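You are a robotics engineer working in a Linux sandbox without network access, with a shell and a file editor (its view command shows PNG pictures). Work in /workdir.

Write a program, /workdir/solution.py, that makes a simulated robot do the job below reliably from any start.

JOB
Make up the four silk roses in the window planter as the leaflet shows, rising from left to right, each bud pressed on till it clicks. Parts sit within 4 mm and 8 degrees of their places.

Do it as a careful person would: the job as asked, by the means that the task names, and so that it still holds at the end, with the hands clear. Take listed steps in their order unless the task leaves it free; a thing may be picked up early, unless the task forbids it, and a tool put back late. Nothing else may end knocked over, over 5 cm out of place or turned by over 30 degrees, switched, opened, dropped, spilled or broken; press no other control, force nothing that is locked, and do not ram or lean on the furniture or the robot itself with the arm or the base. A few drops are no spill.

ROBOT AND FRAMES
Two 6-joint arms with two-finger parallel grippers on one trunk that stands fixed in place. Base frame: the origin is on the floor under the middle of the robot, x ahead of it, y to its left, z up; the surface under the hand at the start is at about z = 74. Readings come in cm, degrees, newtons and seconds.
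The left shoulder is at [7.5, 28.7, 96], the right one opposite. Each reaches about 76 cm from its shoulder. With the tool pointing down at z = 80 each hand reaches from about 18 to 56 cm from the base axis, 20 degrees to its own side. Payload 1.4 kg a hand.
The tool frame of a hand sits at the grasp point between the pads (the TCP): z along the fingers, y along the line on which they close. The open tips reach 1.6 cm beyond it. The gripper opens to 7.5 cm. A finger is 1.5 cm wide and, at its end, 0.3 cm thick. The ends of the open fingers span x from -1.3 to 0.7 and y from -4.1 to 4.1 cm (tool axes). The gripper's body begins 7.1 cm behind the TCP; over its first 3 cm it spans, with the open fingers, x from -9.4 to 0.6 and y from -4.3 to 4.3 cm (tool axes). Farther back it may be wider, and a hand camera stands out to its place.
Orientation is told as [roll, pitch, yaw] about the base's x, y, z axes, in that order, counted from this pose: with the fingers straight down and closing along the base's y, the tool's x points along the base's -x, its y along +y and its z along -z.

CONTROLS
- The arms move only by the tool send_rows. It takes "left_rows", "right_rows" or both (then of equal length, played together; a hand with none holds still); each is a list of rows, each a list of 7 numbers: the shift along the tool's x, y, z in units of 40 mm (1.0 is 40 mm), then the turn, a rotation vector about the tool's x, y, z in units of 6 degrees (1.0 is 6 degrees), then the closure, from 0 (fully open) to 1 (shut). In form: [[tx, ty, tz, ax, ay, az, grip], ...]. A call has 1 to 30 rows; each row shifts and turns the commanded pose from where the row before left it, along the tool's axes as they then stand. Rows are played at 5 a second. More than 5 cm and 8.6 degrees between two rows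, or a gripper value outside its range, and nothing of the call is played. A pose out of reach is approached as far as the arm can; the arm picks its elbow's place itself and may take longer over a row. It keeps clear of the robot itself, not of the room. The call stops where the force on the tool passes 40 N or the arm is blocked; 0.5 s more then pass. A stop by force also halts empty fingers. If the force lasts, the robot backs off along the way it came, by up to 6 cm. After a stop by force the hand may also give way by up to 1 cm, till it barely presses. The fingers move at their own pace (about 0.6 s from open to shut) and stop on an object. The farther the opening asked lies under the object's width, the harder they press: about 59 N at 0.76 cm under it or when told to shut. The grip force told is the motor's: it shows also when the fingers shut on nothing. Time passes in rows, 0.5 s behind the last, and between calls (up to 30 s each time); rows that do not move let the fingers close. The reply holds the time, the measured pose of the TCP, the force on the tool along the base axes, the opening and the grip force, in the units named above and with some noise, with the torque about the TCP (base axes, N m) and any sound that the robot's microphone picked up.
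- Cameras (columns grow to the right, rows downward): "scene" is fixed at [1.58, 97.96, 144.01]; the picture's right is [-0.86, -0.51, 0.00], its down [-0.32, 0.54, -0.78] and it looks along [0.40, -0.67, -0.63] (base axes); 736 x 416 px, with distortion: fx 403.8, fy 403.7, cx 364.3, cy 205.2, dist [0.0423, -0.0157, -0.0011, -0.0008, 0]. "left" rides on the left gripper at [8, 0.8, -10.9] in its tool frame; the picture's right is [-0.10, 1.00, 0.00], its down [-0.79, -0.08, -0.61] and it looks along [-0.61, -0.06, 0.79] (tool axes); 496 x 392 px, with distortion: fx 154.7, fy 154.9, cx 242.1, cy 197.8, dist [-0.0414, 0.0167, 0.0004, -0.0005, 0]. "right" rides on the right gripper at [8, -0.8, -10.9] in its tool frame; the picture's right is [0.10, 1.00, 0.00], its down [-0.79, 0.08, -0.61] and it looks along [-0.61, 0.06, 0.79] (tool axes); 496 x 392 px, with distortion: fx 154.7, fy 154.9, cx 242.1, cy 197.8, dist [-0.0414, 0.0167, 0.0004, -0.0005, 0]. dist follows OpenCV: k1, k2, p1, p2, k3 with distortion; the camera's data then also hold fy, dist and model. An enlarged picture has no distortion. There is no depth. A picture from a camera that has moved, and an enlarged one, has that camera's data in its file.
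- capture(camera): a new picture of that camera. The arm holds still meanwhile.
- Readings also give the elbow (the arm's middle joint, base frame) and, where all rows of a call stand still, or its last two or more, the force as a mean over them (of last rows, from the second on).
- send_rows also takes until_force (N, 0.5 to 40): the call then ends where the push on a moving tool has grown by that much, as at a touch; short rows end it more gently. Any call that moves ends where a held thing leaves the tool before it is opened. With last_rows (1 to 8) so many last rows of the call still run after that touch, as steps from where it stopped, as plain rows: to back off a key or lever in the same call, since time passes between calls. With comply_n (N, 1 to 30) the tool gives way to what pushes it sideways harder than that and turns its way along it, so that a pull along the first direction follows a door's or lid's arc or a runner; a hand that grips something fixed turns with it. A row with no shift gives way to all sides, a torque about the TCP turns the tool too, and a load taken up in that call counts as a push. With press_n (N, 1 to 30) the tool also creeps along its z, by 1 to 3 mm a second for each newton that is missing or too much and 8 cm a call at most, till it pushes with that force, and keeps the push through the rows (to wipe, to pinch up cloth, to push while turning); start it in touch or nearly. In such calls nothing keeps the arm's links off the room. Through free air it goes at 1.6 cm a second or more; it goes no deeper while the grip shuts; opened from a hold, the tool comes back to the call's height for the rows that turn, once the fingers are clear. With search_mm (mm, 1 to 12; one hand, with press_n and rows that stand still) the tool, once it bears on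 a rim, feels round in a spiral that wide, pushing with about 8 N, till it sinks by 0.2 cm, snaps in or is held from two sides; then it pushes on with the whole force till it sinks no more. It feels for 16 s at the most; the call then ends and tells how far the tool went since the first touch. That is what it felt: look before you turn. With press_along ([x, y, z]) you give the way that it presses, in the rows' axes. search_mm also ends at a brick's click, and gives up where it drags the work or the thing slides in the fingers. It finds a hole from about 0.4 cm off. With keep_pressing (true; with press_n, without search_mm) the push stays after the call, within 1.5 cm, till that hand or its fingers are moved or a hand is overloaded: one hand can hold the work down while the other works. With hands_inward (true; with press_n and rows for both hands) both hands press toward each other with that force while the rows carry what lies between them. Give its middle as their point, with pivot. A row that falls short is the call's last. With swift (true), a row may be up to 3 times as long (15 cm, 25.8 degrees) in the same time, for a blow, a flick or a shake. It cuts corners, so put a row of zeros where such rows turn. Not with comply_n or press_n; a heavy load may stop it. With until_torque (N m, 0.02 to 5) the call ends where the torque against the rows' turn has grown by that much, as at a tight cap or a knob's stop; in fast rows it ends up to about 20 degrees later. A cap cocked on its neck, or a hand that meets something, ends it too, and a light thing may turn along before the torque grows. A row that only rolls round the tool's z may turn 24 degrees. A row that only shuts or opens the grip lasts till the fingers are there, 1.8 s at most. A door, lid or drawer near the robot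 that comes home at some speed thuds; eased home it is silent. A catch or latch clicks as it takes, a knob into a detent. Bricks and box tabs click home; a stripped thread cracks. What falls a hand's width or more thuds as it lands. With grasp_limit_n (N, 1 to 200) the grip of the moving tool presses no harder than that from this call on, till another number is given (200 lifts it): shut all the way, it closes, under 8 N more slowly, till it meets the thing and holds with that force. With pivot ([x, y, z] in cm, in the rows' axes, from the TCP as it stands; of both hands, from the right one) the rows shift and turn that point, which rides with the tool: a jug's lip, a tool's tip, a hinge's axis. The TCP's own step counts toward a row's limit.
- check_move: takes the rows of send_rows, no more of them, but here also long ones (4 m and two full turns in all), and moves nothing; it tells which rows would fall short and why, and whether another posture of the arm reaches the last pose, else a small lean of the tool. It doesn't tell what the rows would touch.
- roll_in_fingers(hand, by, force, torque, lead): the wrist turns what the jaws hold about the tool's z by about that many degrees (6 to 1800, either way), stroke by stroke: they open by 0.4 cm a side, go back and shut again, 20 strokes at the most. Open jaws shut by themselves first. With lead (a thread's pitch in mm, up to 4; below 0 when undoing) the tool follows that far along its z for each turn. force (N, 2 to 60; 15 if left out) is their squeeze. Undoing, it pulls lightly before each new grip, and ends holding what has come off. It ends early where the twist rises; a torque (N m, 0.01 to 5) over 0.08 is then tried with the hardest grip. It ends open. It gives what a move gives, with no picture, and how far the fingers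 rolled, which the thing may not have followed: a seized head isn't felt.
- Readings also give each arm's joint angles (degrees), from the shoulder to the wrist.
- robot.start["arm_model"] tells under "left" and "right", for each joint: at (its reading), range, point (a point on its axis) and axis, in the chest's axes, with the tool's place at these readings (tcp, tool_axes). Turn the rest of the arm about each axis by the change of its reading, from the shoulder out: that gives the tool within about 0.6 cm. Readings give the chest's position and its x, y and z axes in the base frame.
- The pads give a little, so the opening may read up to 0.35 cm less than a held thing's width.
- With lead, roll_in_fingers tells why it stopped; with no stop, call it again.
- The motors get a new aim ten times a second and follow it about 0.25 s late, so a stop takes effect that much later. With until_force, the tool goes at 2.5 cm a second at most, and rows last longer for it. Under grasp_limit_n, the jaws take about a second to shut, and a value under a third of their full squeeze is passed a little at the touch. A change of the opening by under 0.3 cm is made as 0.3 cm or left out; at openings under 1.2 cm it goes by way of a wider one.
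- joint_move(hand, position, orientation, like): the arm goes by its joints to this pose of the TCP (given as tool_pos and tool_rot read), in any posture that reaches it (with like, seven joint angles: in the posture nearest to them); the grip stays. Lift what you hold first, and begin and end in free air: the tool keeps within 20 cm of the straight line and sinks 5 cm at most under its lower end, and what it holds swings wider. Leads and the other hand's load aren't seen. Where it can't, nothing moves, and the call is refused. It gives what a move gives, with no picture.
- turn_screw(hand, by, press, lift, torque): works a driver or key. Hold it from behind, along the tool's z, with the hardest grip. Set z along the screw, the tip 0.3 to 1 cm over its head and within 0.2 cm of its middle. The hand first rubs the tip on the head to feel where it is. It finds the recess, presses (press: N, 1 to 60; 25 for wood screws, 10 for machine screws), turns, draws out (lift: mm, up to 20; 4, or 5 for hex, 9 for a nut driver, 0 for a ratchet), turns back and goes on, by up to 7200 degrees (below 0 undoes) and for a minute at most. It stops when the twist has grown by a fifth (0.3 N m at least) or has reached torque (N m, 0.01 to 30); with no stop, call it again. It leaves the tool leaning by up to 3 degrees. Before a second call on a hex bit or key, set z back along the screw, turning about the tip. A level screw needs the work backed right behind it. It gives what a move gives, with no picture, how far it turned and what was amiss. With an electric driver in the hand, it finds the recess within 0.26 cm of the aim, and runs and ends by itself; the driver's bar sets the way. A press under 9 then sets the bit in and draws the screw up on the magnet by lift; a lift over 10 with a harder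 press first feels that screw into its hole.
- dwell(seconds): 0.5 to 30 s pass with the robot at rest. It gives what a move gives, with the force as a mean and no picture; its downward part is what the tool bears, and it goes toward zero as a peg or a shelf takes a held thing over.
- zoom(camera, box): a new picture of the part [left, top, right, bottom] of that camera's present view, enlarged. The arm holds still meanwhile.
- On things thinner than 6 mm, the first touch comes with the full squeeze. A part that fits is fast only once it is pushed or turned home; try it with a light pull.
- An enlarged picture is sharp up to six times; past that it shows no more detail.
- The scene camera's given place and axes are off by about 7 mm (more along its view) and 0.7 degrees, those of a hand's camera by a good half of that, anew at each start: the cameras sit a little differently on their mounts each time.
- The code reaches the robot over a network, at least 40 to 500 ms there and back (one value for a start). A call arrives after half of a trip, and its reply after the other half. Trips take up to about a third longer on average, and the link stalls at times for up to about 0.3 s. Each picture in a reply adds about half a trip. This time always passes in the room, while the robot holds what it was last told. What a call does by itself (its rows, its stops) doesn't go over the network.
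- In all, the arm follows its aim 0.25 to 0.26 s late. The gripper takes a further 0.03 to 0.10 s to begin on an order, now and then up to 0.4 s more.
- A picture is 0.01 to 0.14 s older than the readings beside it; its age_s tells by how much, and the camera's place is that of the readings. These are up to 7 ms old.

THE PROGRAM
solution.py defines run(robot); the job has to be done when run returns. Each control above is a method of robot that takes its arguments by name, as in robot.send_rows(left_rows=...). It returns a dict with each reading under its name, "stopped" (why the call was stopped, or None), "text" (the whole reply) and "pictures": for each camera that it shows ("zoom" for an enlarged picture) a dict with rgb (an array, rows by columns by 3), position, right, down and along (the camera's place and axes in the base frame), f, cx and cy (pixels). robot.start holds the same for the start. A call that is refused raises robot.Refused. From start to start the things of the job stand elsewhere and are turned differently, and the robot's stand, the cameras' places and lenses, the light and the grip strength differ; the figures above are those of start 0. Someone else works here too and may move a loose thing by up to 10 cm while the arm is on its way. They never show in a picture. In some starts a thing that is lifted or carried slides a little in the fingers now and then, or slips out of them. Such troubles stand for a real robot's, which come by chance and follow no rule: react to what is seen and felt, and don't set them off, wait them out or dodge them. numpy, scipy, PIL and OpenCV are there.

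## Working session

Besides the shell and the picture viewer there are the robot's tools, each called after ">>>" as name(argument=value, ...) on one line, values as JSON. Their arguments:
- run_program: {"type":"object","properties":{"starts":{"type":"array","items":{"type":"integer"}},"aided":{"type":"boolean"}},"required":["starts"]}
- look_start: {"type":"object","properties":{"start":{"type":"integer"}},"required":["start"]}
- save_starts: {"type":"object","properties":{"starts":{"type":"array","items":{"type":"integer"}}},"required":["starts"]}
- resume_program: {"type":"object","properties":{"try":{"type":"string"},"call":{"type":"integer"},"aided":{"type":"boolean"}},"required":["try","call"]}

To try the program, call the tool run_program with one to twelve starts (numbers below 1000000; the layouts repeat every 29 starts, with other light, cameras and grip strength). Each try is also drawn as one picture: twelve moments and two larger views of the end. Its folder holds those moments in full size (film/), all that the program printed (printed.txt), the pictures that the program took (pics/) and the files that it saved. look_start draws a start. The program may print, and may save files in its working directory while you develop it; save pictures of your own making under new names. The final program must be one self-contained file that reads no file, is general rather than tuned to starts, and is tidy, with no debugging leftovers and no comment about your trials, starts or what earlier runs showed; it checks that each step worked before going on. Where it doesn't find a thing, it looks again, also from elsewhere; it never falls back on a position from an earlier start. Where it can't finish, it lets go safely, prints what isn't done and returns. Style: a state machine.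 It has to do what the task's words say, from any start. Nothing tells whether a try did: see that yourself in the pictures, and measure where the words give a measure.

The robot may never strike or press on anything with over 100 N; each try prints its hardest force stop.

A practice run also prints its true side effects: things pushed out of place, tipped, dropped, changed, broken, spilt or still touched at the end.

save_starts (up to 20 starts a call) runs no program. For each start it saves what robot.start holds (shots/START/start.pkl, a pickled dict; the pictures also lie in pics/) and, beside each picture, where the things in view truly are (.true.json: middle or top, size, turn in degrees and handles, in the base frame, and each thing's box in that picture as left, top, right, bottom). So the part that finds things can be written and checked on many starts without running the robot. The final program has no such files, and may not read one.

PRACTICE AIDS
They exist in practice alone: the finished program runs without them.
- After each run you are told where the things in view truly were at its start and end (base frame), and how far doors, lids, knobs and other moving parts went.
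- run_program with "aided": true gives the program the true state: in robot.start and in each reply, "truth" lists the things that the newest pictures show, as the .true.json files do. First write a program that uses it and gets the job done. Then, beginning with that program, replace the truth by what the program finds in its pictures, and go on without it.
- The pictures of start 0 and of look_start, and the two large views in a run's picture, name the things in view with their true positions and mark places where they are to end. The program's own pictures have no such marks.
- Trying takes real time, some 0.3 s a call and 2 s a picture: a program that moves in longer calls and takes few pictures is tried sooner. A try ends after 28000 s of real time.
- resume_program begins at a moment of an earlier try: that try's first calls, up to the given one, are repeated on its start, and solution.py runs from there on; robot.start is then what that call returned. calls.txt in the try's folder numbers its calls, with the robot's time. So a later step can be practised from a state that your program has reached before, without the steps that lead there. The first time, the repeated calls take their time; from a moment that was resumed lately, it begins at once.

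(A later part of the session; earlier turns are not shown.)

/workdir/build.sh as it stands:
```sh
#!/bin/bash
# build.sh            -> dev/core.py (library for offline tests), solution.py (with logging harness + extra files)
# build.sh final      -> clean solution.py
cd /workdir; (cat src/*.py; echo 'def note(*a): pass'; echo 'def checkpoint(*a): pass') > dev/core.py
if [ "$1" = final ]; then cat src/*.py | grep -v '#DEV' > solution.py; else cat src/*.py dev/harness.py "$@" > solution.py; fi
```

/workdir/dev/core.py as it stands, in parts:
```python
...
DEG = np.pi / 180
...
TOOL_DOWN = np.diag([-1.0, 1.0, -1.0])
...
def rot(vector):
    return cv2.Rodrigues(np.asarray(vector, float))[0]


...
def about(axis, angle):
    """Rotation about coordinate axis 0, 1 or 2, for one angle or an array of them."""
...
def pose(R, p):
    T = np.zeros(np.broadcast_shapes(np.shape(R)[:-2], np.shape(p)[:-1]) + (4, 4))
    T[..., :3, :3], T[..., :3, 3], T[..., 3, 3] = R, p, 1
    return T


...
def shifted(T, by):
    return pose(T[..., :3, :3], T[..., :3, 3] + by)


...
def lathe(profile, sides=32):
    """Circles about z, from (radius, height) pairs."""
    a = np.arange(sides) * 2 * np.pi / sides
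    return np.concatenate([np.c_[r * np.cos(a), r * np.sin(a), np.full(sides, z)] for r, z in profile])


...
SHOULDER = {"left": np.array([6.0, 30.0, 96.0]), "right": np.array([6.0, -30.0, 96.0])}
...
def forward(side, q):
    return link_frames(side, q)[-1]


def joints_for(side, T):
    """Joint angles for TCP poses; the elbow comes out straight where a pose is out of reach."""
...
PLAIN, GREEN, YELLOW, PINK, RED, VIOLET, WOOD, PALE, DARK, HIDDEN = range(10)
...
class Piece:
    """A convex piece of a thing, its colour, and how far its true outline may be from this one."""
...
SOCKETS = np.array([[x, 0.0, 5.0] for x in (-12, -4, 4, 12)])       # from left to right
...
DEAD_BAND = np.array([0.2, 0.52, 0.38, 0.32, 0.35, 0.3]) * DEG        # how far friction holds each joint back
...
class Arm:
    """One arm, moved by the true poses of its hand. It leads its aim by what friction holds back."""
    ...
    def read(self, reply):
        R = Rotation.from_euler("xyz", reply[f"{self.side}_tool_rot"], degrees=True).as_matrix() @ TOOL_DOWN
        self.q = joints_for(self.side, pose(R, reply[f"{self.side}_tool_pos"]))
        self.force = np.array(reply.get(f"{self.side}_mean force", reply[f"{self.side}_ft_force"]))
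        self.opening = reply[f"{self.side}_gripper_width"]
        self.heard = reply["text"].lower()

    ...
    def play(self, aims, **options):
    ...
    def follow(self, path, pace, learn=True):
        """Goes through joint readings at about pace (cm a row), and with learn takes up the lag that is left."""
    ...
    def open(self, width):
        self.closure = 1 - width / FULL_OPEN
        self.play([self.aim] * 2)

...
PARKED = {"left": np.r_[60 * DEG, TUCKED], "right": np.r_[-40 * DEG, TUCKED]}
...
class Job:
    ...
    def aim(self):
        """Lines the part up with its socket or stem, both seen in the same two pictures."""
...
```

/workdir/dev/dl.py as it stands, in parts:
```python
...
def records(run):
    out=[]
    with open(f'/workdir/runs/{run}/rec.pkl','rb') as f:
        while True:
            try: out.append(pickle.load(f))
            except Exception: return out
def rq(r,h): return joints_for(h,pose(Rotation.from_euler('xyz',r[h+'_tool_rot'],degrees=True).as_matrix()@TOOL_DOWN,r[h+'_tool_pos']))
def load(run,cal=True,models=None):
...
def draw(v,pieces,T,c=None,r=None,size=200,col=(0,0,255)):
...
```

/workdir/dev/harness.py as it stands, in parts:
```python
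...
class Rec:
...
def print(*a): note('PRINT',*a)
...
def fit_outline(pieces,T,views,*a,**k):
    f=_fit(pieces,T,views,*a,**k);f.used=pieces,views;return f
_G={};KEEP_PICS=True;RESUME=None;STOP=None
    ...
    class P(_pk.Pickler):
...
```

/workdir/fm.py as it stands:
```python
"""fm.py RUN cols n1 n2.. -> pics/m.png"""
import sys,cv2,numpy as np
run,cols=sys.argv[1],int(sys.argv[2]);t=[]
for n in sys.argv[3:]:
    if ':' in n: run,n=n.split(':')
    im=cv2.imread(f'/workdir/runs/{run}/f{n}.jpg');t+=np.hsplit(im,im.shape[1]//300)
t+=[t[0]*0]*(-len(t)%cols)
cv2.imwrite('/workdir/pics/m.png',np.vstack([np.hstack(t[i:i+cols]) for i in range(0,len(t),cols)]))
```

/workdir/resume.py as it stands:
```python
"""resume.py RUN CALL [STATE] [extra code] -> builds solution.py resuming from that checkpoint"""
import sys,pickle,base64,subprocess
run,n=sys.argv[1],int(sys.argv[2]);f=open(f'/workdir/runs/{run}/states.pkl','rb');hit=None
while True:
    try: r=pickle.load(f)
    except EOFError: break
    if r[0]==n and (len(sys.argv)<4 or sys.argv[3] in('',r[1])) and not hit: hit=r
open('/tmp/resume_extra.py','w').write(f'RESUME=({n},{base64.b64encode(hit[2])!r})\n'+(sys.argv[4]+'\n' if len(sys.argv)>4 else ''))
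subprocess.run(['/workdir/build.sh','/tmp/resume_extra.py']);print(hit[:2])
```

View /workdir/pics/m.png

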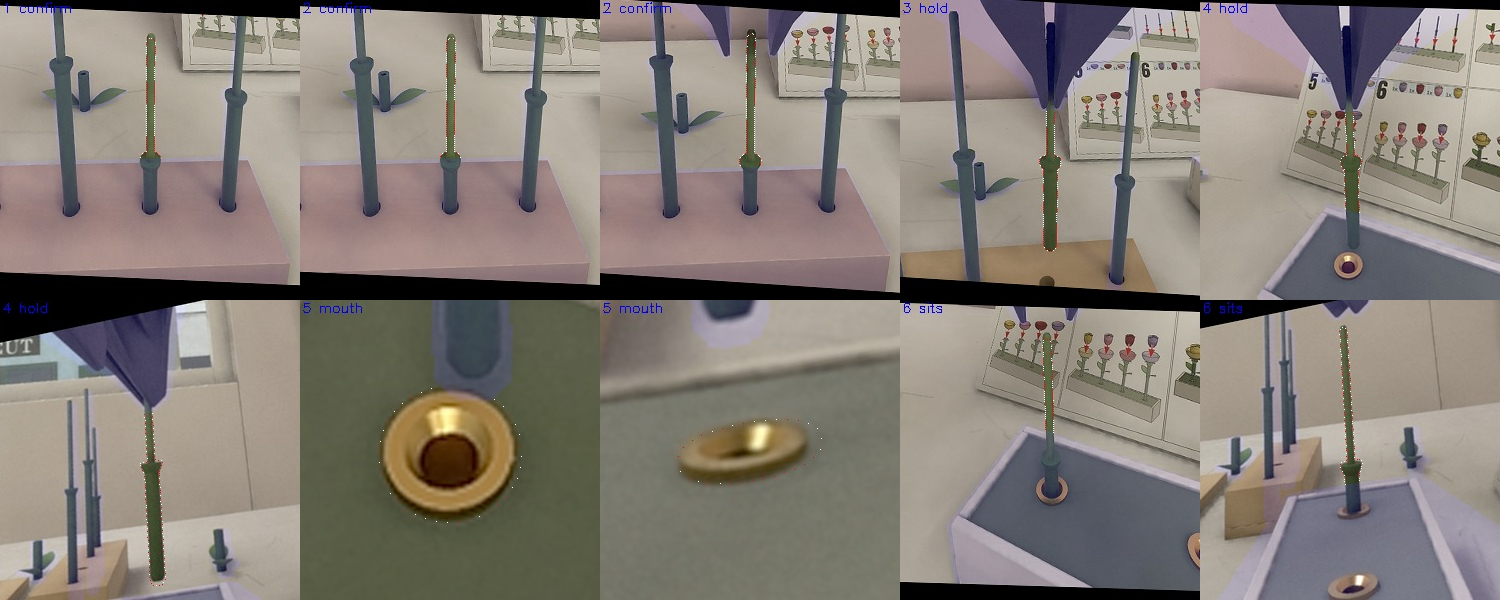

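```bash
cd /workdir/dev; cat >> dl.py <<'E'
def aims(run):
    """per send_rows call: (n, side, aim joint rows, q after, reply, kw)"""
    R=records(run);r=R[0][2];T={h:forward(h,rq(r,h)) for h in SHOULDER};out=[]
    for n,(name,kw,r) in enumerate(R):
        if name!='send_rows': continue
        for h in SHOULDER:
            A=[]
            for row in kw.get(h+'_rows',[]):
                row=np.array(row);T[h]=T[h]@pose(rot(row[3:6]*6*DEG),row[:3]*4);A.append(joints_for(h,T[h]))
            if A: out.append((n,h,np.array(A),rq(r,h),r,kw))
    return out
E
cat > /tmp/a.py <<'E'
import sys;sys.path.insert(0,'/workdir/dev')
from dl import *
L=[a for a in aims('010_start4') if a[1]=='left']
for p,a in zip(L,L[1:]):
    if 118<a[0]<165: print(a[0],len(a[2]),'daim',(a[2][-1]-p[2][-1])/DEG,'dq',(a[3]-p[3])/DEG,'lag',(a[2][-1]-a[3])/DEG,a[4]['time'])
print(L[-2][4]['text'])
E
python /tmp/a.py
```

```text
119 18 daim [ 43.07  14.78 -28.99  20.24  27.12  40.25] dq [ 43.34  12.64 -29.12  20.54  26.97  40.34] lag [-0.14  1.38 -1.01  0.59  0.21  0.04] 267.8
121 5 daim [-0.88  2.61  3.84 -4.36 -0.87  1.04] dq [-0.87  2.84  3.49 -4.09 -0.57  0.83] lag [-0.15  1.15 -0.66  0.32 -0.09  0.24] 270.5
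123 3 daim [ 0.48  1.98  0.92 -1.71  1.08  1.15] dq [ 0.23  1.9   1.06 -1.81  0.36  1.01] lag [ 0.1   1.23 -0.8   0.43  0.63  0.38] 272.8
124 4 daim [-0.23  0.58  1.33 -1.87  0.09  0.11] dq [-0.15  1.18  0.32 -1.16  0.07  0.19] lag [ 0.02  0.64  0.21 -0.28  0.65  0.3 ] 274.6
125 3 daim [0. 0. 0. 0. 0. 0.] dq [ 0.04  0.18  0.51 -0.5  -0.05  0.07] lag [-0.01  0.45 -0.3   0.22  0.7   0.22] 277.3
126 8 daim [ -0.09  -2.23 -11.81  13.31  -0.51  -0.27] dq [ -0.03  -1.58 -10.24  12.52  -0.17  -0.05] lag [-0.07 -0.2  -1.86  1.01  0.35  0.01] 279.9
128 25 daim [-48.26 -56.59  42.8   15.19  -9.08 -19.92] dq [-48.6  -56.26  40.73  16.07  -8.91 -20.2 ] lag [ 0.27 -0.52  0.21  0.13  0.18  0.28] 286.9
130 16 daim [  0.73  45.61 -26.19 -20.78   1.59   3.21] dq [  0.78  44.2  -24.82 -21.36   1.46   3.23] lag [ 0.23  0.89 -1.17  0.72  0.31  0.26] 298.1
131 4 daim [-0.55  0.31  2.18 -1.21 -0.99 -0.84] dq [-0.29  0.3   1.93 -0.95 -0.56 -0.3 ] lag [-0.03  0.9  -0.92  0.46 -0.13 -0.27] 299.9
134 5 daim [-0.15  0.4   0.66 -2.73  0.79 -0.17] dq [-0.11  0.63 -0.03 -2.08  0.45 -0.22] lag [-0.06  0.67 -0.23 -0.19  0.22 -0.23] 303.4
137 4 daim [ 0.32 -0.87  0.87 -0.93 -0.59  0.82] dq [ 0.2  -0.1   0.39 -0.6  -0.13  0.24] lag [ 0.06 -0.1   0.25 -0.52 -0.24  0.35] 306.7
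138 4 daim [-0.3   0.56  0.86 -0.91 -0.04 -0.69] dq [-0.17  0.18  0.5  -0.69 -0.24 -0.23] lag [-0.07  0.29  0.61 -0.74 -0.04 -0.11] 308.5
139 4 daim [ 0.15 -0.05  0.65 -0.6   0.68  0.56] dq [ 0.12 -0.1   1.3  -1.08  0.57  0.28] lag [-0.04  0.34 -0.04 -0.26  0.07  0.17] 310.3
140 3 daim [-0.16  0.68  0.   -0.16 -0.68 -0.56] dq [-0.11  0.15  0.25 -0.61 -0.25 -0.1 ] lag [-0.09  0.87 -0.28  0.19 -0.36 -0.29] 311.9
141 2 daim [ 0.23 -0.59  0.22 -0.15  0.02  0.33] dq [ 0.14 -0.06 -0.01  0.36 -0.04 -0.04] lag [ 0.01  0.33 -0.05 -0.32 -0.3   0.08] 313.3
142 4 daim [-0.27  0.87  0.42 -0.77 -0.03 -0.06] dq [-0.24  0.31  0.19 -0.6  -0.16  0.05] lag [-0.03  0.89  0.18 -0.48 -0.17 -0.03] 315.1
143 4 daim [ 0.21  0.21  0.86 -1.07  0.36 -0.29] dq [ 0.1  -0.03  0.26 -0.62  0.05 -0.26] lag [ 0.08  1.13  0.78 -0.93  0.13 -0.05] 316.9
144 6 daim [ 0.04 -2.24 -3.89  4.95  0.01  0.62] dq [-0.01 -0.27 -2.25  3.52  0.02  0.44] lag [ 0.13 -0.84 -0.86  0.51  0.12  0.13] 319.2
147 3 daim [-0.    2.    0.31 -1.15  0.09 -0.1 ] dq [ 0.03  0.33 -0.25 -0.58 -0.07 -0.16] lag [ 0.1   0.84 -0.3  -0.06  0.28  0.19] 322.4
148 3 daim [-0.04 -0.3   0.65 -0.82  0.33  0.26] dq [ 0.11 -0.03  0.18 -0.42  0.52  0.17] lag [-0.05  0.57  0.17 -0.46  0.09  0.28] 324.0
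149 4 daim [-0.14  0.49  0.62 -0.59 -0.67 -0.24] dq [-0.21  0.38  0.88 -0.89 -0.42  0.  ] lag [ 0.02  0.68 -0.09 -0.17 -0.16  0.04] 325.8
150 3 daim [ 0.24 -0.91  0.04 -0.17  0.37  0.03] dq [ 0.1   0.03 -0.01 -0.32  0.01 -0.01] lag [ 0.16 -0.26 -0.04 -0.02  0.2   0.08] 327.4
151 3 daim [-0.02 -0.15  0.33 -0.18 -0.01 -0.02] dq [ 0.05 -0.07  0.43 -0.26  0.02  0.05] lag [ 0.09 -0.34 -0.14  0.06  0.17  0.02] 329.0
152 3 daim [-0.26  0.69  0.69 -0.85 -0.03 -0.05] dq [-0.06 -0.18  0.56 -0.68  0.08 -0.06] lag [-0.11  0.53 -0.02 -0.11  0.06  0.03] 330.9
153 4 daim [ 0.22  0.65  0.97 -1.1  -0.34  0.02] dq [ 0.11  0.03  0.08 -0.22 -0.09  0.  ] lag [ 0.01  1.15  0.88 -0.99 -0.19  0.05] 332.6
154 6 daim [-0.25 -2.12 -4.05  5.    0.32 -0.06] dq [-0.19 -0.16 -2.29  3.46  0.01 -0.05] lag [-0.05 -0.81 -0.88  0.55  0.13  0.04] 334.9
157 3 daim [ 0.25  0.4   0.97 -1.26  0.12  0.05] dq [ 0.12 -0.04  0.1  -0.26  0.07  0.1 ] lag [ 0.07 -0.37 -0.01 -0.45  0.17 -0.01] 338.0
158 4 daim [-0.05  0.38  0.59 -0.75 -0.02 -0.04] dq [-0.01  0.05  0.35 -0.8  -0.04 -0.1 ] lag [ 0.02 -0.04  0.23 -0.41  0.19  0.04] 339.8
159 4 daim [-0.05  0.01  0.57 -0.57 -0.02 -0.04] dq [ 0.05  0.07  0.21 -0.28  0.13  0.05] lag [-0.08 -0.11  0.58 -0.7   0.04 -0.04] 341.6
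160 3 daim [-0.24 -0.06  0.32 -0.26 -0.37 -0.03] dq [-0.22 -0.08  1.07 -0.71 -0.32 -0.01] lag [-0.1  -0.09 -0.17 -0.25 -0.01 -0.07] 343.2
161 3 daim [ 0.38  0.81 -0.2   0.02  0.69 -0.02] dq [ 0.18  0.08  0.01  0.03  0.29 -0.01] lag [ 0.1   0.65 -0.38 -0.26  0.39 -0.08] 344.8
162 4 daim [-0.43  0.51  0.67 -0.7  -0.36 -0.03] dq [-0.22  0.19  0.09 -0.29 -0.16 -0.1 ] lag [-0.11  0.96  0.2  -0.67  0.19 -0.  ] 346.6
163 5 daim [ 0.46  0.86  0.81 -0.94  0.38  0.36] dq [ 0.21  0.19 -0.04 -0.45  0.17  0.09] lag [ 0.13  1.63  1.06 -1.16  0.4   0.26] 348.6
164 5 daim [-0.19 -1.99 -4.24  5.06 -0.7  -0.31] dq [-0.09 -0.25 -2.28  3.62 -0.24  0.03] lag [ 0.03 -0.12 -0.91  0.29 -0.06 -0.08] 350.6
time: 348.6
left_tool_pos: [53.17, 23.98, 92.2]
left_tool_rot: [0.4, -32.0, -10.0]
left_ft_force: [-0.4, 0.4, 6.6]
left_wrist_torque: [0.05, 0.25, 0.0]
left_gripper_width: 0.33
left_finger_force: 27.8
left_joint angles: [7.1, 26.5, 0.0, 88.0, 33.5, 88.9, -2.5]
left_elbow: [19.72, 28.31, 119.6]
right_tool_pos: [45.23, 16.82, 93.0]
right_tool_rot: [-0.3, -72.7, 28.1]
right_ft_force: [-0.7, -1.3, 0.4]
right_wrist_torque: [-0.04, 0.02, 0.04]
right_gripper_width: 7.5
right_finger_force: 0.1
right_joint angles: [56.7, 39.2, 0.0, 92.6, -22.1, 117.5, 9.2]
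right_elbow: [16.32, -14.4, 116.5]
left joints allow a turn about the tool's z of: [90.0, -120.0]
chest position: [-0.02, -0.01, 95.99]
chest axes: [[1.0, 0.0, 0.0001], [0.0, 1.0, 0.0], [-0.0001, 0.0, 1.0]]
```

```bash
cd /workdir; cat > dev/exp5.py <<'E'
def run(robot):
    _G['log']=open('log.txt','w');robot=Rec(robot);log=[]
    L,R=Arm(robot,'left'),Arm(robot,'right');L.other=R;R.other=L;a=L
    R.follow(np.linspace(R.q,PARKED['right'],20)[1:],3.0)
    mode=int(robot.start['left_tool_pos'][0]*100)
    T=pose(about(2,-30*DEG)@about(1,-32*DEG)@TOOL_DOWN,SHOULDER['left']+about(2,-35*DEG)@[45,0,-2]);q0=joints_for('left',T)
    a.follow(np.linspace(a.q,joints_for('left',shifted(T,4*Z)),20)[1:],3.0)
    def go(tag,aims): a.play(np.array(aims));log.append((tag,a.aim.copy(),a.q.copy(),robot.t))
    go('A',joints_for('left',shifted(T,np.outer([3.3,2.6,2,1.5,1.2],Z))))
    for k in range(4): go('A',[a.aim])
    for k in range(14): go('B',joints_for('left',shifted(T,np.outer([1.05-.15*k],Z))))
    for k in range(10): go('B2',[a.aim+np.array([.08,0,0,0,.12,.12])*DEG])
    rng=np.random.default_rng(1)
    pats={'d1':[2.4,-2.2,2,-1.8,1.6,-1.4,1.2,-1,.7,0],'d2':[1.6,1.6,-1.4,-1.4,1.2,1.2,-1,-1,.8,.8,-.6,-.6,0],'d3':[1.2,-1.2,1.2,-1.2,1,-.8,0],'d4':[3,-3,2,-1,0],'d0':[0,0]}
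    for k in range(6):
        for name,p in pats.items():
            q=q0+rng.normal(0,.7,6)*DEG
            go(name,[q]+[q+x*DEAD_BAND*[1,1,-1,1,1,1] for x in p])
    _pk.dump(log,open('log.pkl','wb'))
E
./build.sh dev/exp5.py
```

```text
(no output)
```

>>> run_program(starts=[4,5])

```text
start 4: the program ran to its end; ended at 125 s after 61 calls; force stops 0; side effects: none; picture: runs/011_start4/film.png
truly, at the start (base frame, cm): window planter middle [52.6, 20.3, 76.5], turned 89.0 degrees; short rose stem middle [46.1, 53.0, 81.4], turned -92.0 degrees; leaf sprig middle [25.9, 57.6, 76.0], turned 147.0 degrees; rose calyx middle [23.9, 3.7, 74.8], turned 118.0 degrees; yellow petal ring middle [59.1, -7.6, 75.2], turned 43.0 degrees; middle rose stem middle [46.4, 62.0, 82.4], turned -92.0 degrees; leaf sprig middle [59.3, 58.8, 76.0], turned 178.0 degrees; rose calyx middle [23.3, 45.8, 74.8], turned 165.0 degrees; pink petal ring middle [42.6, -21.8, 75.2], turned -29.0 degrees; tall rose stem middle [45.9, 48.5, 83.4], turned -92.0 degrees; leaf sprig middle [43.6, 23.8, 76.0], turned -23.0 degrees; rose calyx middle [24.2, 19.2, 74.8], turned 155.0 degrees; red petal ring middle [55.2, -22.1, 75.2], turned -57.0 degrees; tallest rose stem middle [46.3, 57.5, 84.4], turned -92.0 degrees; leaf sprig middle [39.0, 67.3, 76.0], turned -11.0 degrees; rose calyx middle [35.6, 24.2, 76.0], turned 101.0 degrees
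truly, at the end (base frame, cm): window planter middle [52.6, 20.3, 76.5], turned 89.0 degrees; short rose stem middle [46.1, 53.0, 81.4], turned -92.0 degrees; leaf sprig middle [25.9, 57.6, 76.0], turned 147.0 degrees; rose calyx middle [23.9, 3.7, 74.8], turned 118.0 degrees; yellow petal ring middle [59.1, -7.6, 75.2], turned 43.0 degrees; middle rose stem middle [46.4, 62.0, 82.4], turned -92.0 degrees; leaf sprig middle [59.3, 58.8, 76.0], turned 178.0 degrees; rose calyx middle [23.3, 45.8, 74.8], turned 165.0 degrees; pink petal ring middle [42.6, -21.8, 75.2], turned -29.0 degrees; tall rose stem middle [45.9, 48.5, 83.4], turned -92.0 degrees; leaf sprig middle [43.6, 23.8, 76.0], turned -23.0 degrees; rose calyx middle [24.2, 19.2, 74.8], turned 155.0 degrees; red petal ring middle [55.2, -22.1, 75.2], turned -57.0 degrees; tallest rose stem middle [46.3, 57.5, 84.4], turned -92.0 degrees; leaf sprig middle [39.0, 67.3, 76.0], turned -11.0 degrees; rose calyx middle [35.6, 24.2, 76.0], turned 101.0 degrees

start 5: the program ran to its end; ended at 98 s after 61 calls; force stops 0; side effects: none; picture: runs/011_start5/film.png
truly, at the start (base frame, cm): window planter middle [47.0, 15.5, 76.5], turned -110.0 degrees; short rose stem middle [46.2, 45.0, 81.4], turned -103.0 degrees; leaf sprig middle [46.2, 60.3, 76.0], turned -101.0 degrees; rose calyx middle [57.9, 38.9, 74.8], turned -159.0 degrees; yellow petal ring middle [59.1, -12.8, 75.2], turned -97.0 degrees; middle rose stem middle [48.2, 53.7, 82.4], turned -103.0 degrees; leaf sprig middle [31.1, 57.0, 76.0], turned -103.0 degrees; rose calyx middle [25.6, 18.2, 74.8], turned 177.0 degrees; pink petal ring middle [54.0, -32.2, 75.2], turned 2.0 degrees; tall rose stem middle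 [45.3, 40.6, 83.4], turned -103.0 degrees; leaf sprig middle [60.3, 53.9, 76.0], turned -129.0 degrees; rose calyx middle [40.6, -10.6, 74.8], turned -43.0 degrees; red petal ring middle [35.7, -37.5, 75.2], turned 120.0 degrees; tallest rose stem middle [47.2, 49.3, 84.4], turned -103.0 degrees; leaf sprig middle [27.7, 36.4, 76.0], turned -66.0 degrees; rose calyx middle [29.7, 1.7, 75.3], turned 138.0 degrees
truly, at the end (base frame, cm): window planter middle [47.0, 15.5, 76.5], turned -110.0 degrees; short rose stem middle [46.2, 45.0, 81.4], turned -103.0 degrees; leaf sprig middle [46.2, 60.3, 76.0], turned -101.0 degrees; rose calyx middle [57.9, 38.9, 74.8], turned -159.0 degrees; yellow petal ring middle [59.1, -12.8, 75.2], turned -97.0 degrees; middle rose stem middle [48.2, 53.7, 82.4], turned -103.0 degrees; leaf sprig middle [31.1, 57.0, 76.0], turned -103.0 degrees; rose calyx middle [25.6, 18.2, 74.8], turned 177.0 degrees; pink petal ring middle [54.0, -32.2, 75.2], turned 2.0 degrees; tall rose stem middle [45.3, 40.6, 83.4], turned -103.0 degrees; leaf sprig middle [60.3, 53.9, 76.0], turned -129.0 degrees; rose calyx middle [40.6, -10.6, 74.8], turned -43.0 degrees; red petal ring middle [35.7, -37.5, 75.2], turned 120.0 degrees; tallest rose stem middle [47.2, 49.3, 84.4], turned -103.0 degrees; leaf sprig middle [27.7, 36.4, 76.0], turned -66.0 degrees; rose calyx middle [29.7, 1.7, 75.3], turned 138.0 degrees
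```

```bash
cd /workdir/dev; cat > /tmp/a.py <<'E'
import sys;sys.path.insert(0,'/workdir/dev')
from dl import *
for s in (4,5):
    log=pickle.load(open(f'/workdir/runs/011_start{s}/log.pkl','rb'))
    for p,l in zip(log[:1]+log,log):
        if l[0][0] in 'AB': print(l[0],'dq',(l[2]-p[2])/DEG,'lag',(l[1]-l[2])/DEG,(forward('left',l[2])-forward('left',l[1]))[:3,3]@about(2,-35*DEG),l[3])
    for n in ('d0','d1','d2','d3','d4'):
        E=np.array([(l[1]-l[2])/DEG for l in log if l[0]==n]);P=np.array([(forward('left',l[2])-forward('left',l[1]))[:3,3]@about(2,-35*DEG) for l in log if l[0]==n])
        print(n,E.mean(0),E.std(0),P.std(0))
E
python /tmp/a.py
```

```text
A dq [0. 0. 0. 0. 0. 0.] lag [-0.13  0.25  0.49 -0.44 -0.03  0.05] [0.05 0.08 0.41] 9.9
A dq [-0.03  0.1  -0.12  0.13 -0.01 -0.03] lag [-0.1   0.15  0.61 -0.56 -0.03  0.08] [0.05 0.06 0.39] 11.2
A dq [0. 0. 0. 0. 0. 0.] lag [-0.1   0.15  0.61 -0.56 -0.03  0.08] [0.05 0.06 0.39] 12.4
A dq [-0.01 -0.02  0.04 -0.03 -0.   -0.01] lag [-0.09  0.17  0.57 -0.53 -0.02  0.08] [0.04 0.06 0.38] 13.6
A dq [ 0.01 -0.01  0.04 -0.03  0.01  0.01] lag [-0.1   0.18  0.53 -0.51 -0.03  0.07] [0.04 0.06 0.37] 14.8
B dq [-0.03 -0.01  0.23 -0.32 -0.02 -0.02] lag [-0.07  0.23  0.59 -0.51 -0.01  0.09] [0.06 0.05 0.44] 16.0
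B dq [-0.05  0.02  0.36 -0.38  0.03  0.04] lag [-0.02  0.24  0.52 -0.46 -0.03  0.05] [0.06 0.   0.42] 17.2
B dq [ 0.05 -0.02  0.34 -0.33  0.02  0.04] lag [-0.07  0.3   0.47 -0.46 -0.06  0.01] [0.03 0.04 0.43] 18.4
B dq [-0.05 -0.05  0.31 -0.27 -0.03 -0.05] lag [-0.02  0.39  0.43 -0.52 -0.03  0.06] [-0.   -0.    0.47] 19.6
B dq [ 0.01  0.02  0.52 -0.63 -0.    0.02] lag [-0.03  0.42  0.19 -0.21 -0.03  0.04] [0.01 0.01 0.4 ] 20.7
B dq [ 0.    0.02  0.11 -0.13  0.    0.  ] lag [-0.03  0.46  0.36 -0.41 -0.03  0.04] [0.01 0.01 0.49] 21.9
B dq [-0.02  0.06  0.07 -0.23 -0.02 -0.01] lag [-0.01  0.45  0.56 -0.51 -0.01  0.05] [0.07 0.   0.59] 23.2
B dq [-0.03 -0.05  0.47 -0.43 -0.02 -0.03] lag [ 0.02  0.55  0.36 -0.4   0.01  0.07] [ 0.02 -0.02  0.56] 24.4
B dq [ 0.    0.05  0.08 -0.23 -0.06 -0.08] lag [ 0.02  0.55  0.55 -0.5   0.07  0.15] [ 0.08 -0.01  0.66] 25.6
B dq [ 0.03  0.05  0.4  -0.35  0.02  0.02] lag [-0.01  0.55  0.42 -0.47  0.04  0.14] [0.03 0.01 0.59] 26.8
B dq [-0.02  0.07  0.11 -0.27 -0.02 -0.01] lag [ 0.01  0.55  0.58 -0.53  0.06  0.14] [ 0.08 -0.    0.67] 28.0
B dq [-0.01  0.01  0.47 -0.48 -0.01 -0.01] lag [ 0.02  0.6   0.37 -0.37  0.07  0.16] [ 0.05 -0.01  0.61] 29.2
B dq [-0.    0.29 -0.01 -0.17  0.01 -0.01] lag [ 0.02  0.37  0.65 -0.52  0.06  0.16] [ 0.12 -0.01  0.58] 30.4
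B dq [ 0.02 -0.08  0.46 -0.38  0.06  0.1 ] lag [ 0.01  0.52  0.44 -0.46 -0.    0.06] [ 0.05 -0.01  0.58] 31.7
B2 dq [ 0.    0.02  0.07 -0.09  0.    0.  ] lag [ 0.09  0.5   0.37 -0.38  0.12  0.18] [ 0.05 -0.05  0.54] 32.9
B2 dq [ 0.    0.08 -0.13  0.14  0.01 -0.  ] lag [ 0.16  0.42  0.5  -0.52  0.23  0.3 ] [ 0.05 -0.08  0.53] 34.1
B2 dq [ 0.   -0.03  0.06 -0.03  0.    0.  ] lag [ 0.24  0.45  0.44 -0.49  0.35  0.42] [ 0.04 -0.12  0.52] 35.4
B2 dq [ 0.11  0.05 -0.04 -0.02  0.12  0.34] lag [ 0.21  0.4   0.48 -0.47  0.35  0.2 ] [ 0.06 -0.08  0.51] 36.6
B2 dq [ 0.05 -0.    0.04 -0.14  0.02  0.05] lag [ 0.24  0.41  0.44 -0.33  0.45  0.27] [ 0.1  -0.08  0.51] 37.7
B2 dq [ 0.04 -0.04  0.05 -0.02  0.02  0.03] lag [ 0.29  0.44  0.38 -0.31  0.55  0.36] [ 0.08 -0.09  0.51] 38.9
B2 dq [ 0.3  -0.02  0.01 -0.03  0.56  0.25] lag [ 0.07  0.46  0.38 -0.28  0.11  0.23] [ 0.09 -0.04  0.53] 40.1
B2 dq [ 0.1   0.04 -0.02  0.08  0.06  0.08] lag [ 0.05  0.42  0.4  -0.36  0.17  0.27] [ 0.07 -0.01  0.5 ] 41.3
B2 dq [ 0.04  0.03 -0.02 -0.   -0.08  0.03] lag [ 0.09  0.39  0.42 -0.35  0.37  0.35] [0.08 0.01 0.49] 42.5
B2 dq [ 0.01 -0.01  0.03 -0.03  0.01  0.01] lag [ 0.16  0.4   0.38 -0.33  0.48  0.46] [ 0.07 -0.02  0.48] 43.7
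d0 [-0.11 -0.06 -0.15  0.02 -0.02 -0.03] [0.2  0.62 0.2  0.24 0.27 0.23] [0.15 0.13 0.35]
d1 [-0.09 -0.08 -0.28  0.13 -0.06  0.02] [0.06 0.08 0.1  0.1  0.08 0.11] [0.04 0.04 0.03]
d2 [-0.12 -0.   -0.3   0.18 -0.09 -0.04] [0.09 0.19 0.17 0.13 0.14 0.1 ] [0.03 0.04 0.12]
d3 [-0.04 -0.01 -0.1   0.02 -0.09 -0.02] [0.13 0.23 0.15 0.19 0.16 0.04] [0.03 0.06 0.15]
d4 [-0.07 -0.09 -0.09 -0.01 -0.09  0.07] [0.11 0.13 0.14 0.14 0.14 0.09] [0.08 0.06 0.03]
A dq [0. 0. 0. 0. 0. 0.] lag [ 0.12  0.44  0.54 -0.8   0.23  0.18] [-0.07 -0.04  0.53] 8.0
A dq [0. 0. 0. 0. 0. 0.] lag [ 0.12  0.44  0.54 -0.8   0.23  0.18] [-0.07 -0.04  0.53] 8.8
A dq [-0.01 -0.02  0.04 -0.03 -0.   -0.01] lag [ 0.13  0.46  0.5  -0.78  0.24  0.18] [-0.08 -0.04  0.52] 9.6
A dq [ 0.    0.    0.02 -0.02  0.    0.  ] lag [ 0.13  0.46  0.48 -0.75  0.24  0.18] [-0.08 -0.04  0.51] 10.4
A dq [0. 0. 0. 0. 0. 0.] lag [ 0.13  0.46  0.48 -0.75  0.24  0.18] [-0.08 -0.04  0.51] 11.2
B dq [-0.06  0.07  0.31 -0.47 -0.04 -0.04] lag [ 0.18  0.43  0.46 -0.61  0.28  0.23] [-0.03 -0.08  0.5 ] 11.9
B dq [ 0.12  0.11 -0.1   0.08  0.02  0.01] lag [ 0.06  0.36  0.84 -1.02  0.25  0.21] [-0.02  0.01  0.61] 12.7
B dq [-0.    0.02  0.24 -0.36 -0.01  0.  ] lag [ 0.06  0.38  0.89 -0.99  0.26  0.21] [0.01 0.01 0.66] 13.5
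B dq [-0.01 -0.03  0.24 -0.31 -0.01 -0.  ] lag [ 0.07  0.46  0.93 -1.01  0.28  0.21] [0.03 0.01 0.74] 14.2
B dq [-0.04  0.05  0.68 -0.63  0.04  0.04] lag [ 0.11  0.46  0.53 -0.71  0.24  0.16] [-0.03 -0.03  0.55] 15.0
B dq [ 0.01  0.1  -0.02 -0.07 -0.05 -0.08] lag [ 0.1   0.41  0.83 -0.96  0.29  0.24] [ 0.01 -0.02  0.65] 15.8
B dq [ 0.03  0.1   0.25 -0.35  0.01  0.02] lag [ 0.08  0.36  0.86 -0.93  0.27  0.22] [0.03 0.   0.63] 16.6
B dq [ 0.01  0.01  0.21 -0.32 -0.    0.01] lag [ 0.07  0.4   0.92 -0.94  0.28  0.21] [0.06 0.01 0.7 ] 17.3
B dq [-0.05  0.05  0.48 -0.42  0.03  0.03] lag [ 0.12  0.41  0.72 -0.84  0.24  0.17] [ 0.01 -0.04  0.6 ] 18.1
B dq [ 0.08  0.03  0.31 -0.33 -0.01 -0.02] lag [ 0.04  0.44  0.68 -0.84  0.25  0.19] [0.   0.03 0.6 ] 18.9
B dq [-0.02 -0.02  0.4  -0.49 -0.02 -0.01] lag [ 0.06  0.51  0.54 -0.67  0.27  0.2 ] [0.01 0.02 0.6 ] 19.7
B dq [-0.06  0.04  0.22 -0.26  0.02  0.03] lag [ 0.11  0.53  0.58 -0.73  0.25  0.16] [ 0.01 -0.03  0.63] 20.4
B dq [-0.01  0.15 -0.04 -0.11 -0.01 -0.01] lag [ 0.13  0.45  0.89 -0.95  0.25  0.17] [ 0.06 -0.04  0.71] 21.2
B dq [ 0.02  0.23  0.18 -0.31  0.02  0.01] lag [ 0.11  0.28  0.97 -0.96  0.24  0.16] [ 0.09 -0.03  0.63] 22.0
B2 dq [ 0.    0.    0.02 -0.02  0.    0.  ] lag [ 0.19  0.27  0.95 -0.94  0.36  0.28] [ 0.09 -0.07  0.62] 22.8
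B2 dq [ 0.04  0.03  0.09 -0.01 -0.02 -0.06] lag [ 0.23  0.25  0.86 -0.93  0.5   0.46] [ 0.06 -0.07  0.55] 23.5
B2 dq [ 0.22 -0.08  0.65 -0.62  0.62  0.36] lag [ 0.09  0.33  0.21 -0.31 -0.    0.22] [-0.   -0.09  0.32] 24.3
B2 dq [ 0.    0.    0.02 -0.02  0.    0.  ] lag [ 0.17  0.32  0.2  -0.29  0.12  0.34] [-0.   -0.13  0.31] 25.1
B2 dq [ 0.2   0.11 -0.19  0.17  0.11  0.16] lag [ 0.06  0.21  0.38 -0.46  0.13  0.3 ] [ 0.01 -0.03  0.31] 25.9
B2 dq [ 0.06 -0.07  0.14 -0.16 -0.03 -0.03] lag [ 0.08  0.29  0.25 -0.3   0.28  0.46] [ 0.02 -0.02  0.31] 26.6
B2 dq [ 0.09 -0.07  0.08 -0.01  0.05  0.08] lag [ 0.07  0.36  0.17 -0.29  0.35  0.5 ] [-0.01  0.01  0.33] 27.4
B2 dq [ 0.01 -0.01  0.02 -0.01  0.01  0.01] lag [ 0.14  0.37  0.15 -0.28  0.46  0.61] [-0.02 -0.02  0.33] 28.2
B2 dq [ 0.26  0.1  -0.08  0.04  0.5   0.3 ] lag [-0.04  0.27  0.23 -0.32  0.09  0.43] [-0.    0.03  0.29] 28.9
B2 dq [ 0.01 -0.01  0.03 -0.03  0.01  0.01] lag [ 0.03  0.28  0.19 -0.3   0.2   0.54] [-0.01 -0.    0.28] 29.7
d0 [-0.11 -0.03 -0.29  0.   -0.13 -0.04] [0.18 0.67 0.56 0.23 0.31 0.24] [0.2  0.1  0.34]
d1 [-0.14 -0.09 -0.27  0.13 -0.13 -0.03] [0.1  0.11 0.18 0.23 0.11 0.05] [0.05 0.06 0.07]
d2 [-0.12 -0.08 -0.26  0.12 -0.1   0.  ] [0.02 0.12 0.09 0.12 0.07 0.09] [0.04 0.03 0.07]
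d3 [-0.08  0.01 -0.18  0.16 -0.07 -0.08] [0.09 0.16 0.22 0.06 0.11 0.05] [0.11 0.07 0.22]
d4 [-0.08 -0.02 -0.34  0.14 -0.05  0.01] [0.08 0.18 0.24 0.15 0.11 0.13] [0.07 0.05 0.09]
```

```bash
cd /workdir
cat >> dev/dl.py <<'E'
def job_at(run,n,state=None):
    """the Job as it was at the last checkpoint at or before call n"""
    import core
    g=dict(core.__dict__);src=open('/workdir/dev/harness.py').read();exec(src,g)
    f=open(f'/workdir/runs/{run}/states.pkl','rb');hit=None
    while True:
        try: r=pickle.load(f)
        except EOFError: break
        if r[0]<=n and state in (None,r[1]): hit=r
    return g['_thaw'](hit[2],None)
def views_of(run,job):
    n0=pickle.load(open(f'/workdir/runs/{run}/states.pkl','rb'))[0]
    return {v.n+n0:v for v in load(run,models={a.side:a.model for a in job.arms})[1]}
E
cd dev; cat > /tmp/a.py <<'E'
import sys;sys.path.insert(0,'/workdir/dev')
from dl import *
j=job_at('010_start4',100);V=views_of('010_start4',j);W=j.world;ims=[]
for k,ns in ((0,(99,100)),(1,(132,133)),(1,(145,146))):
    T=W.planter.T@pose(np.eye(3),SOCKETS[k])
    for r,t in ((.99,.12),(.93,.2),(.9,.1),(.9,.2),(.9,.3),(.86,.2)):
        pc=[Piece(lathe([(r,-t),(r,0)]),YELLOW,.03)]
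        f=fit_outline(pc,T,[V[n] for n in ns],[1e-4]*3+[.6,.6,.3],slack=.9);print(k,r,t,f.found/f.sought,f.T[:3,3])
        if (r,t)==(.9,.2):
            for n in ns:
                v=copy.copy(V[n]);a=draw(v,pc,f.T,size=230);v.rgb=v.rgb.copy();v.rgb[v.labels==YELLOW]=(255,255,0);v.rgb[v.labels==WOOD]=(255,0,255);v.rgb[v.labels==PALE]=(0,255,255);ims.append(np.vstack([a,draw(v,pc,f.T,size=230)]))
cv2.imwrite('/workdir/pics/m.png',np.hstack(ims))
E
python /tmp/a.py
```

```text
0 0.99 0.12 [0.74 0.58] [52.44 32.51 79.09]
0 0.93 0.2 [0.9  0.61] [52.42 32.47 79.16]
0 0.9 0.1 [0.91 0.73] [52.43 32.47 79.08]
0 0.9 0.2 [0.9  0.65] [52.41 32.47 79.16]
0 0.9 0.3 [0.84 0.52] [52.39 32.45 79.25]
0 0.86 0.2 [0.86 0.7 ] [52.41 32.47 79.15]
1 0.99 0.12 [0.49 0.37] [52.53 24.38 78.97]
1 0.93 0.2 [0.78 0.42] [52.53 24.31 79.01]
1 0.9 0.1 [0.83 0.41] [52.5  24.3  78.98]
1 0.9 0.2 [0.77 0.4 ] [52.49 24.31 79.01]
1 0.9 0.3 [0.79 0.36] [52.5 24.3 79.1]
1 0.86 0.2 [0.79 0.45] [52.48 24.3  79.03]
1 0.99 0.12 [0.57 0.4 ] [52.56 24.41 78.93]
1 0.93 0.2 [0.8  0.34] [52.61 24.36 78.96]
1 0.9 0.1 [0.89 0.48] [52.58 24.37 78.95]
1 0.9 0.2 [0.9  0.37] [52.6  24.37 78.97]
1 0.9 0.3 [0.82 0.32] [52.6  24.36 79.02]
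1 0.86 0.2 [0.85 0.44] [52.6  24.36 78.99]
```

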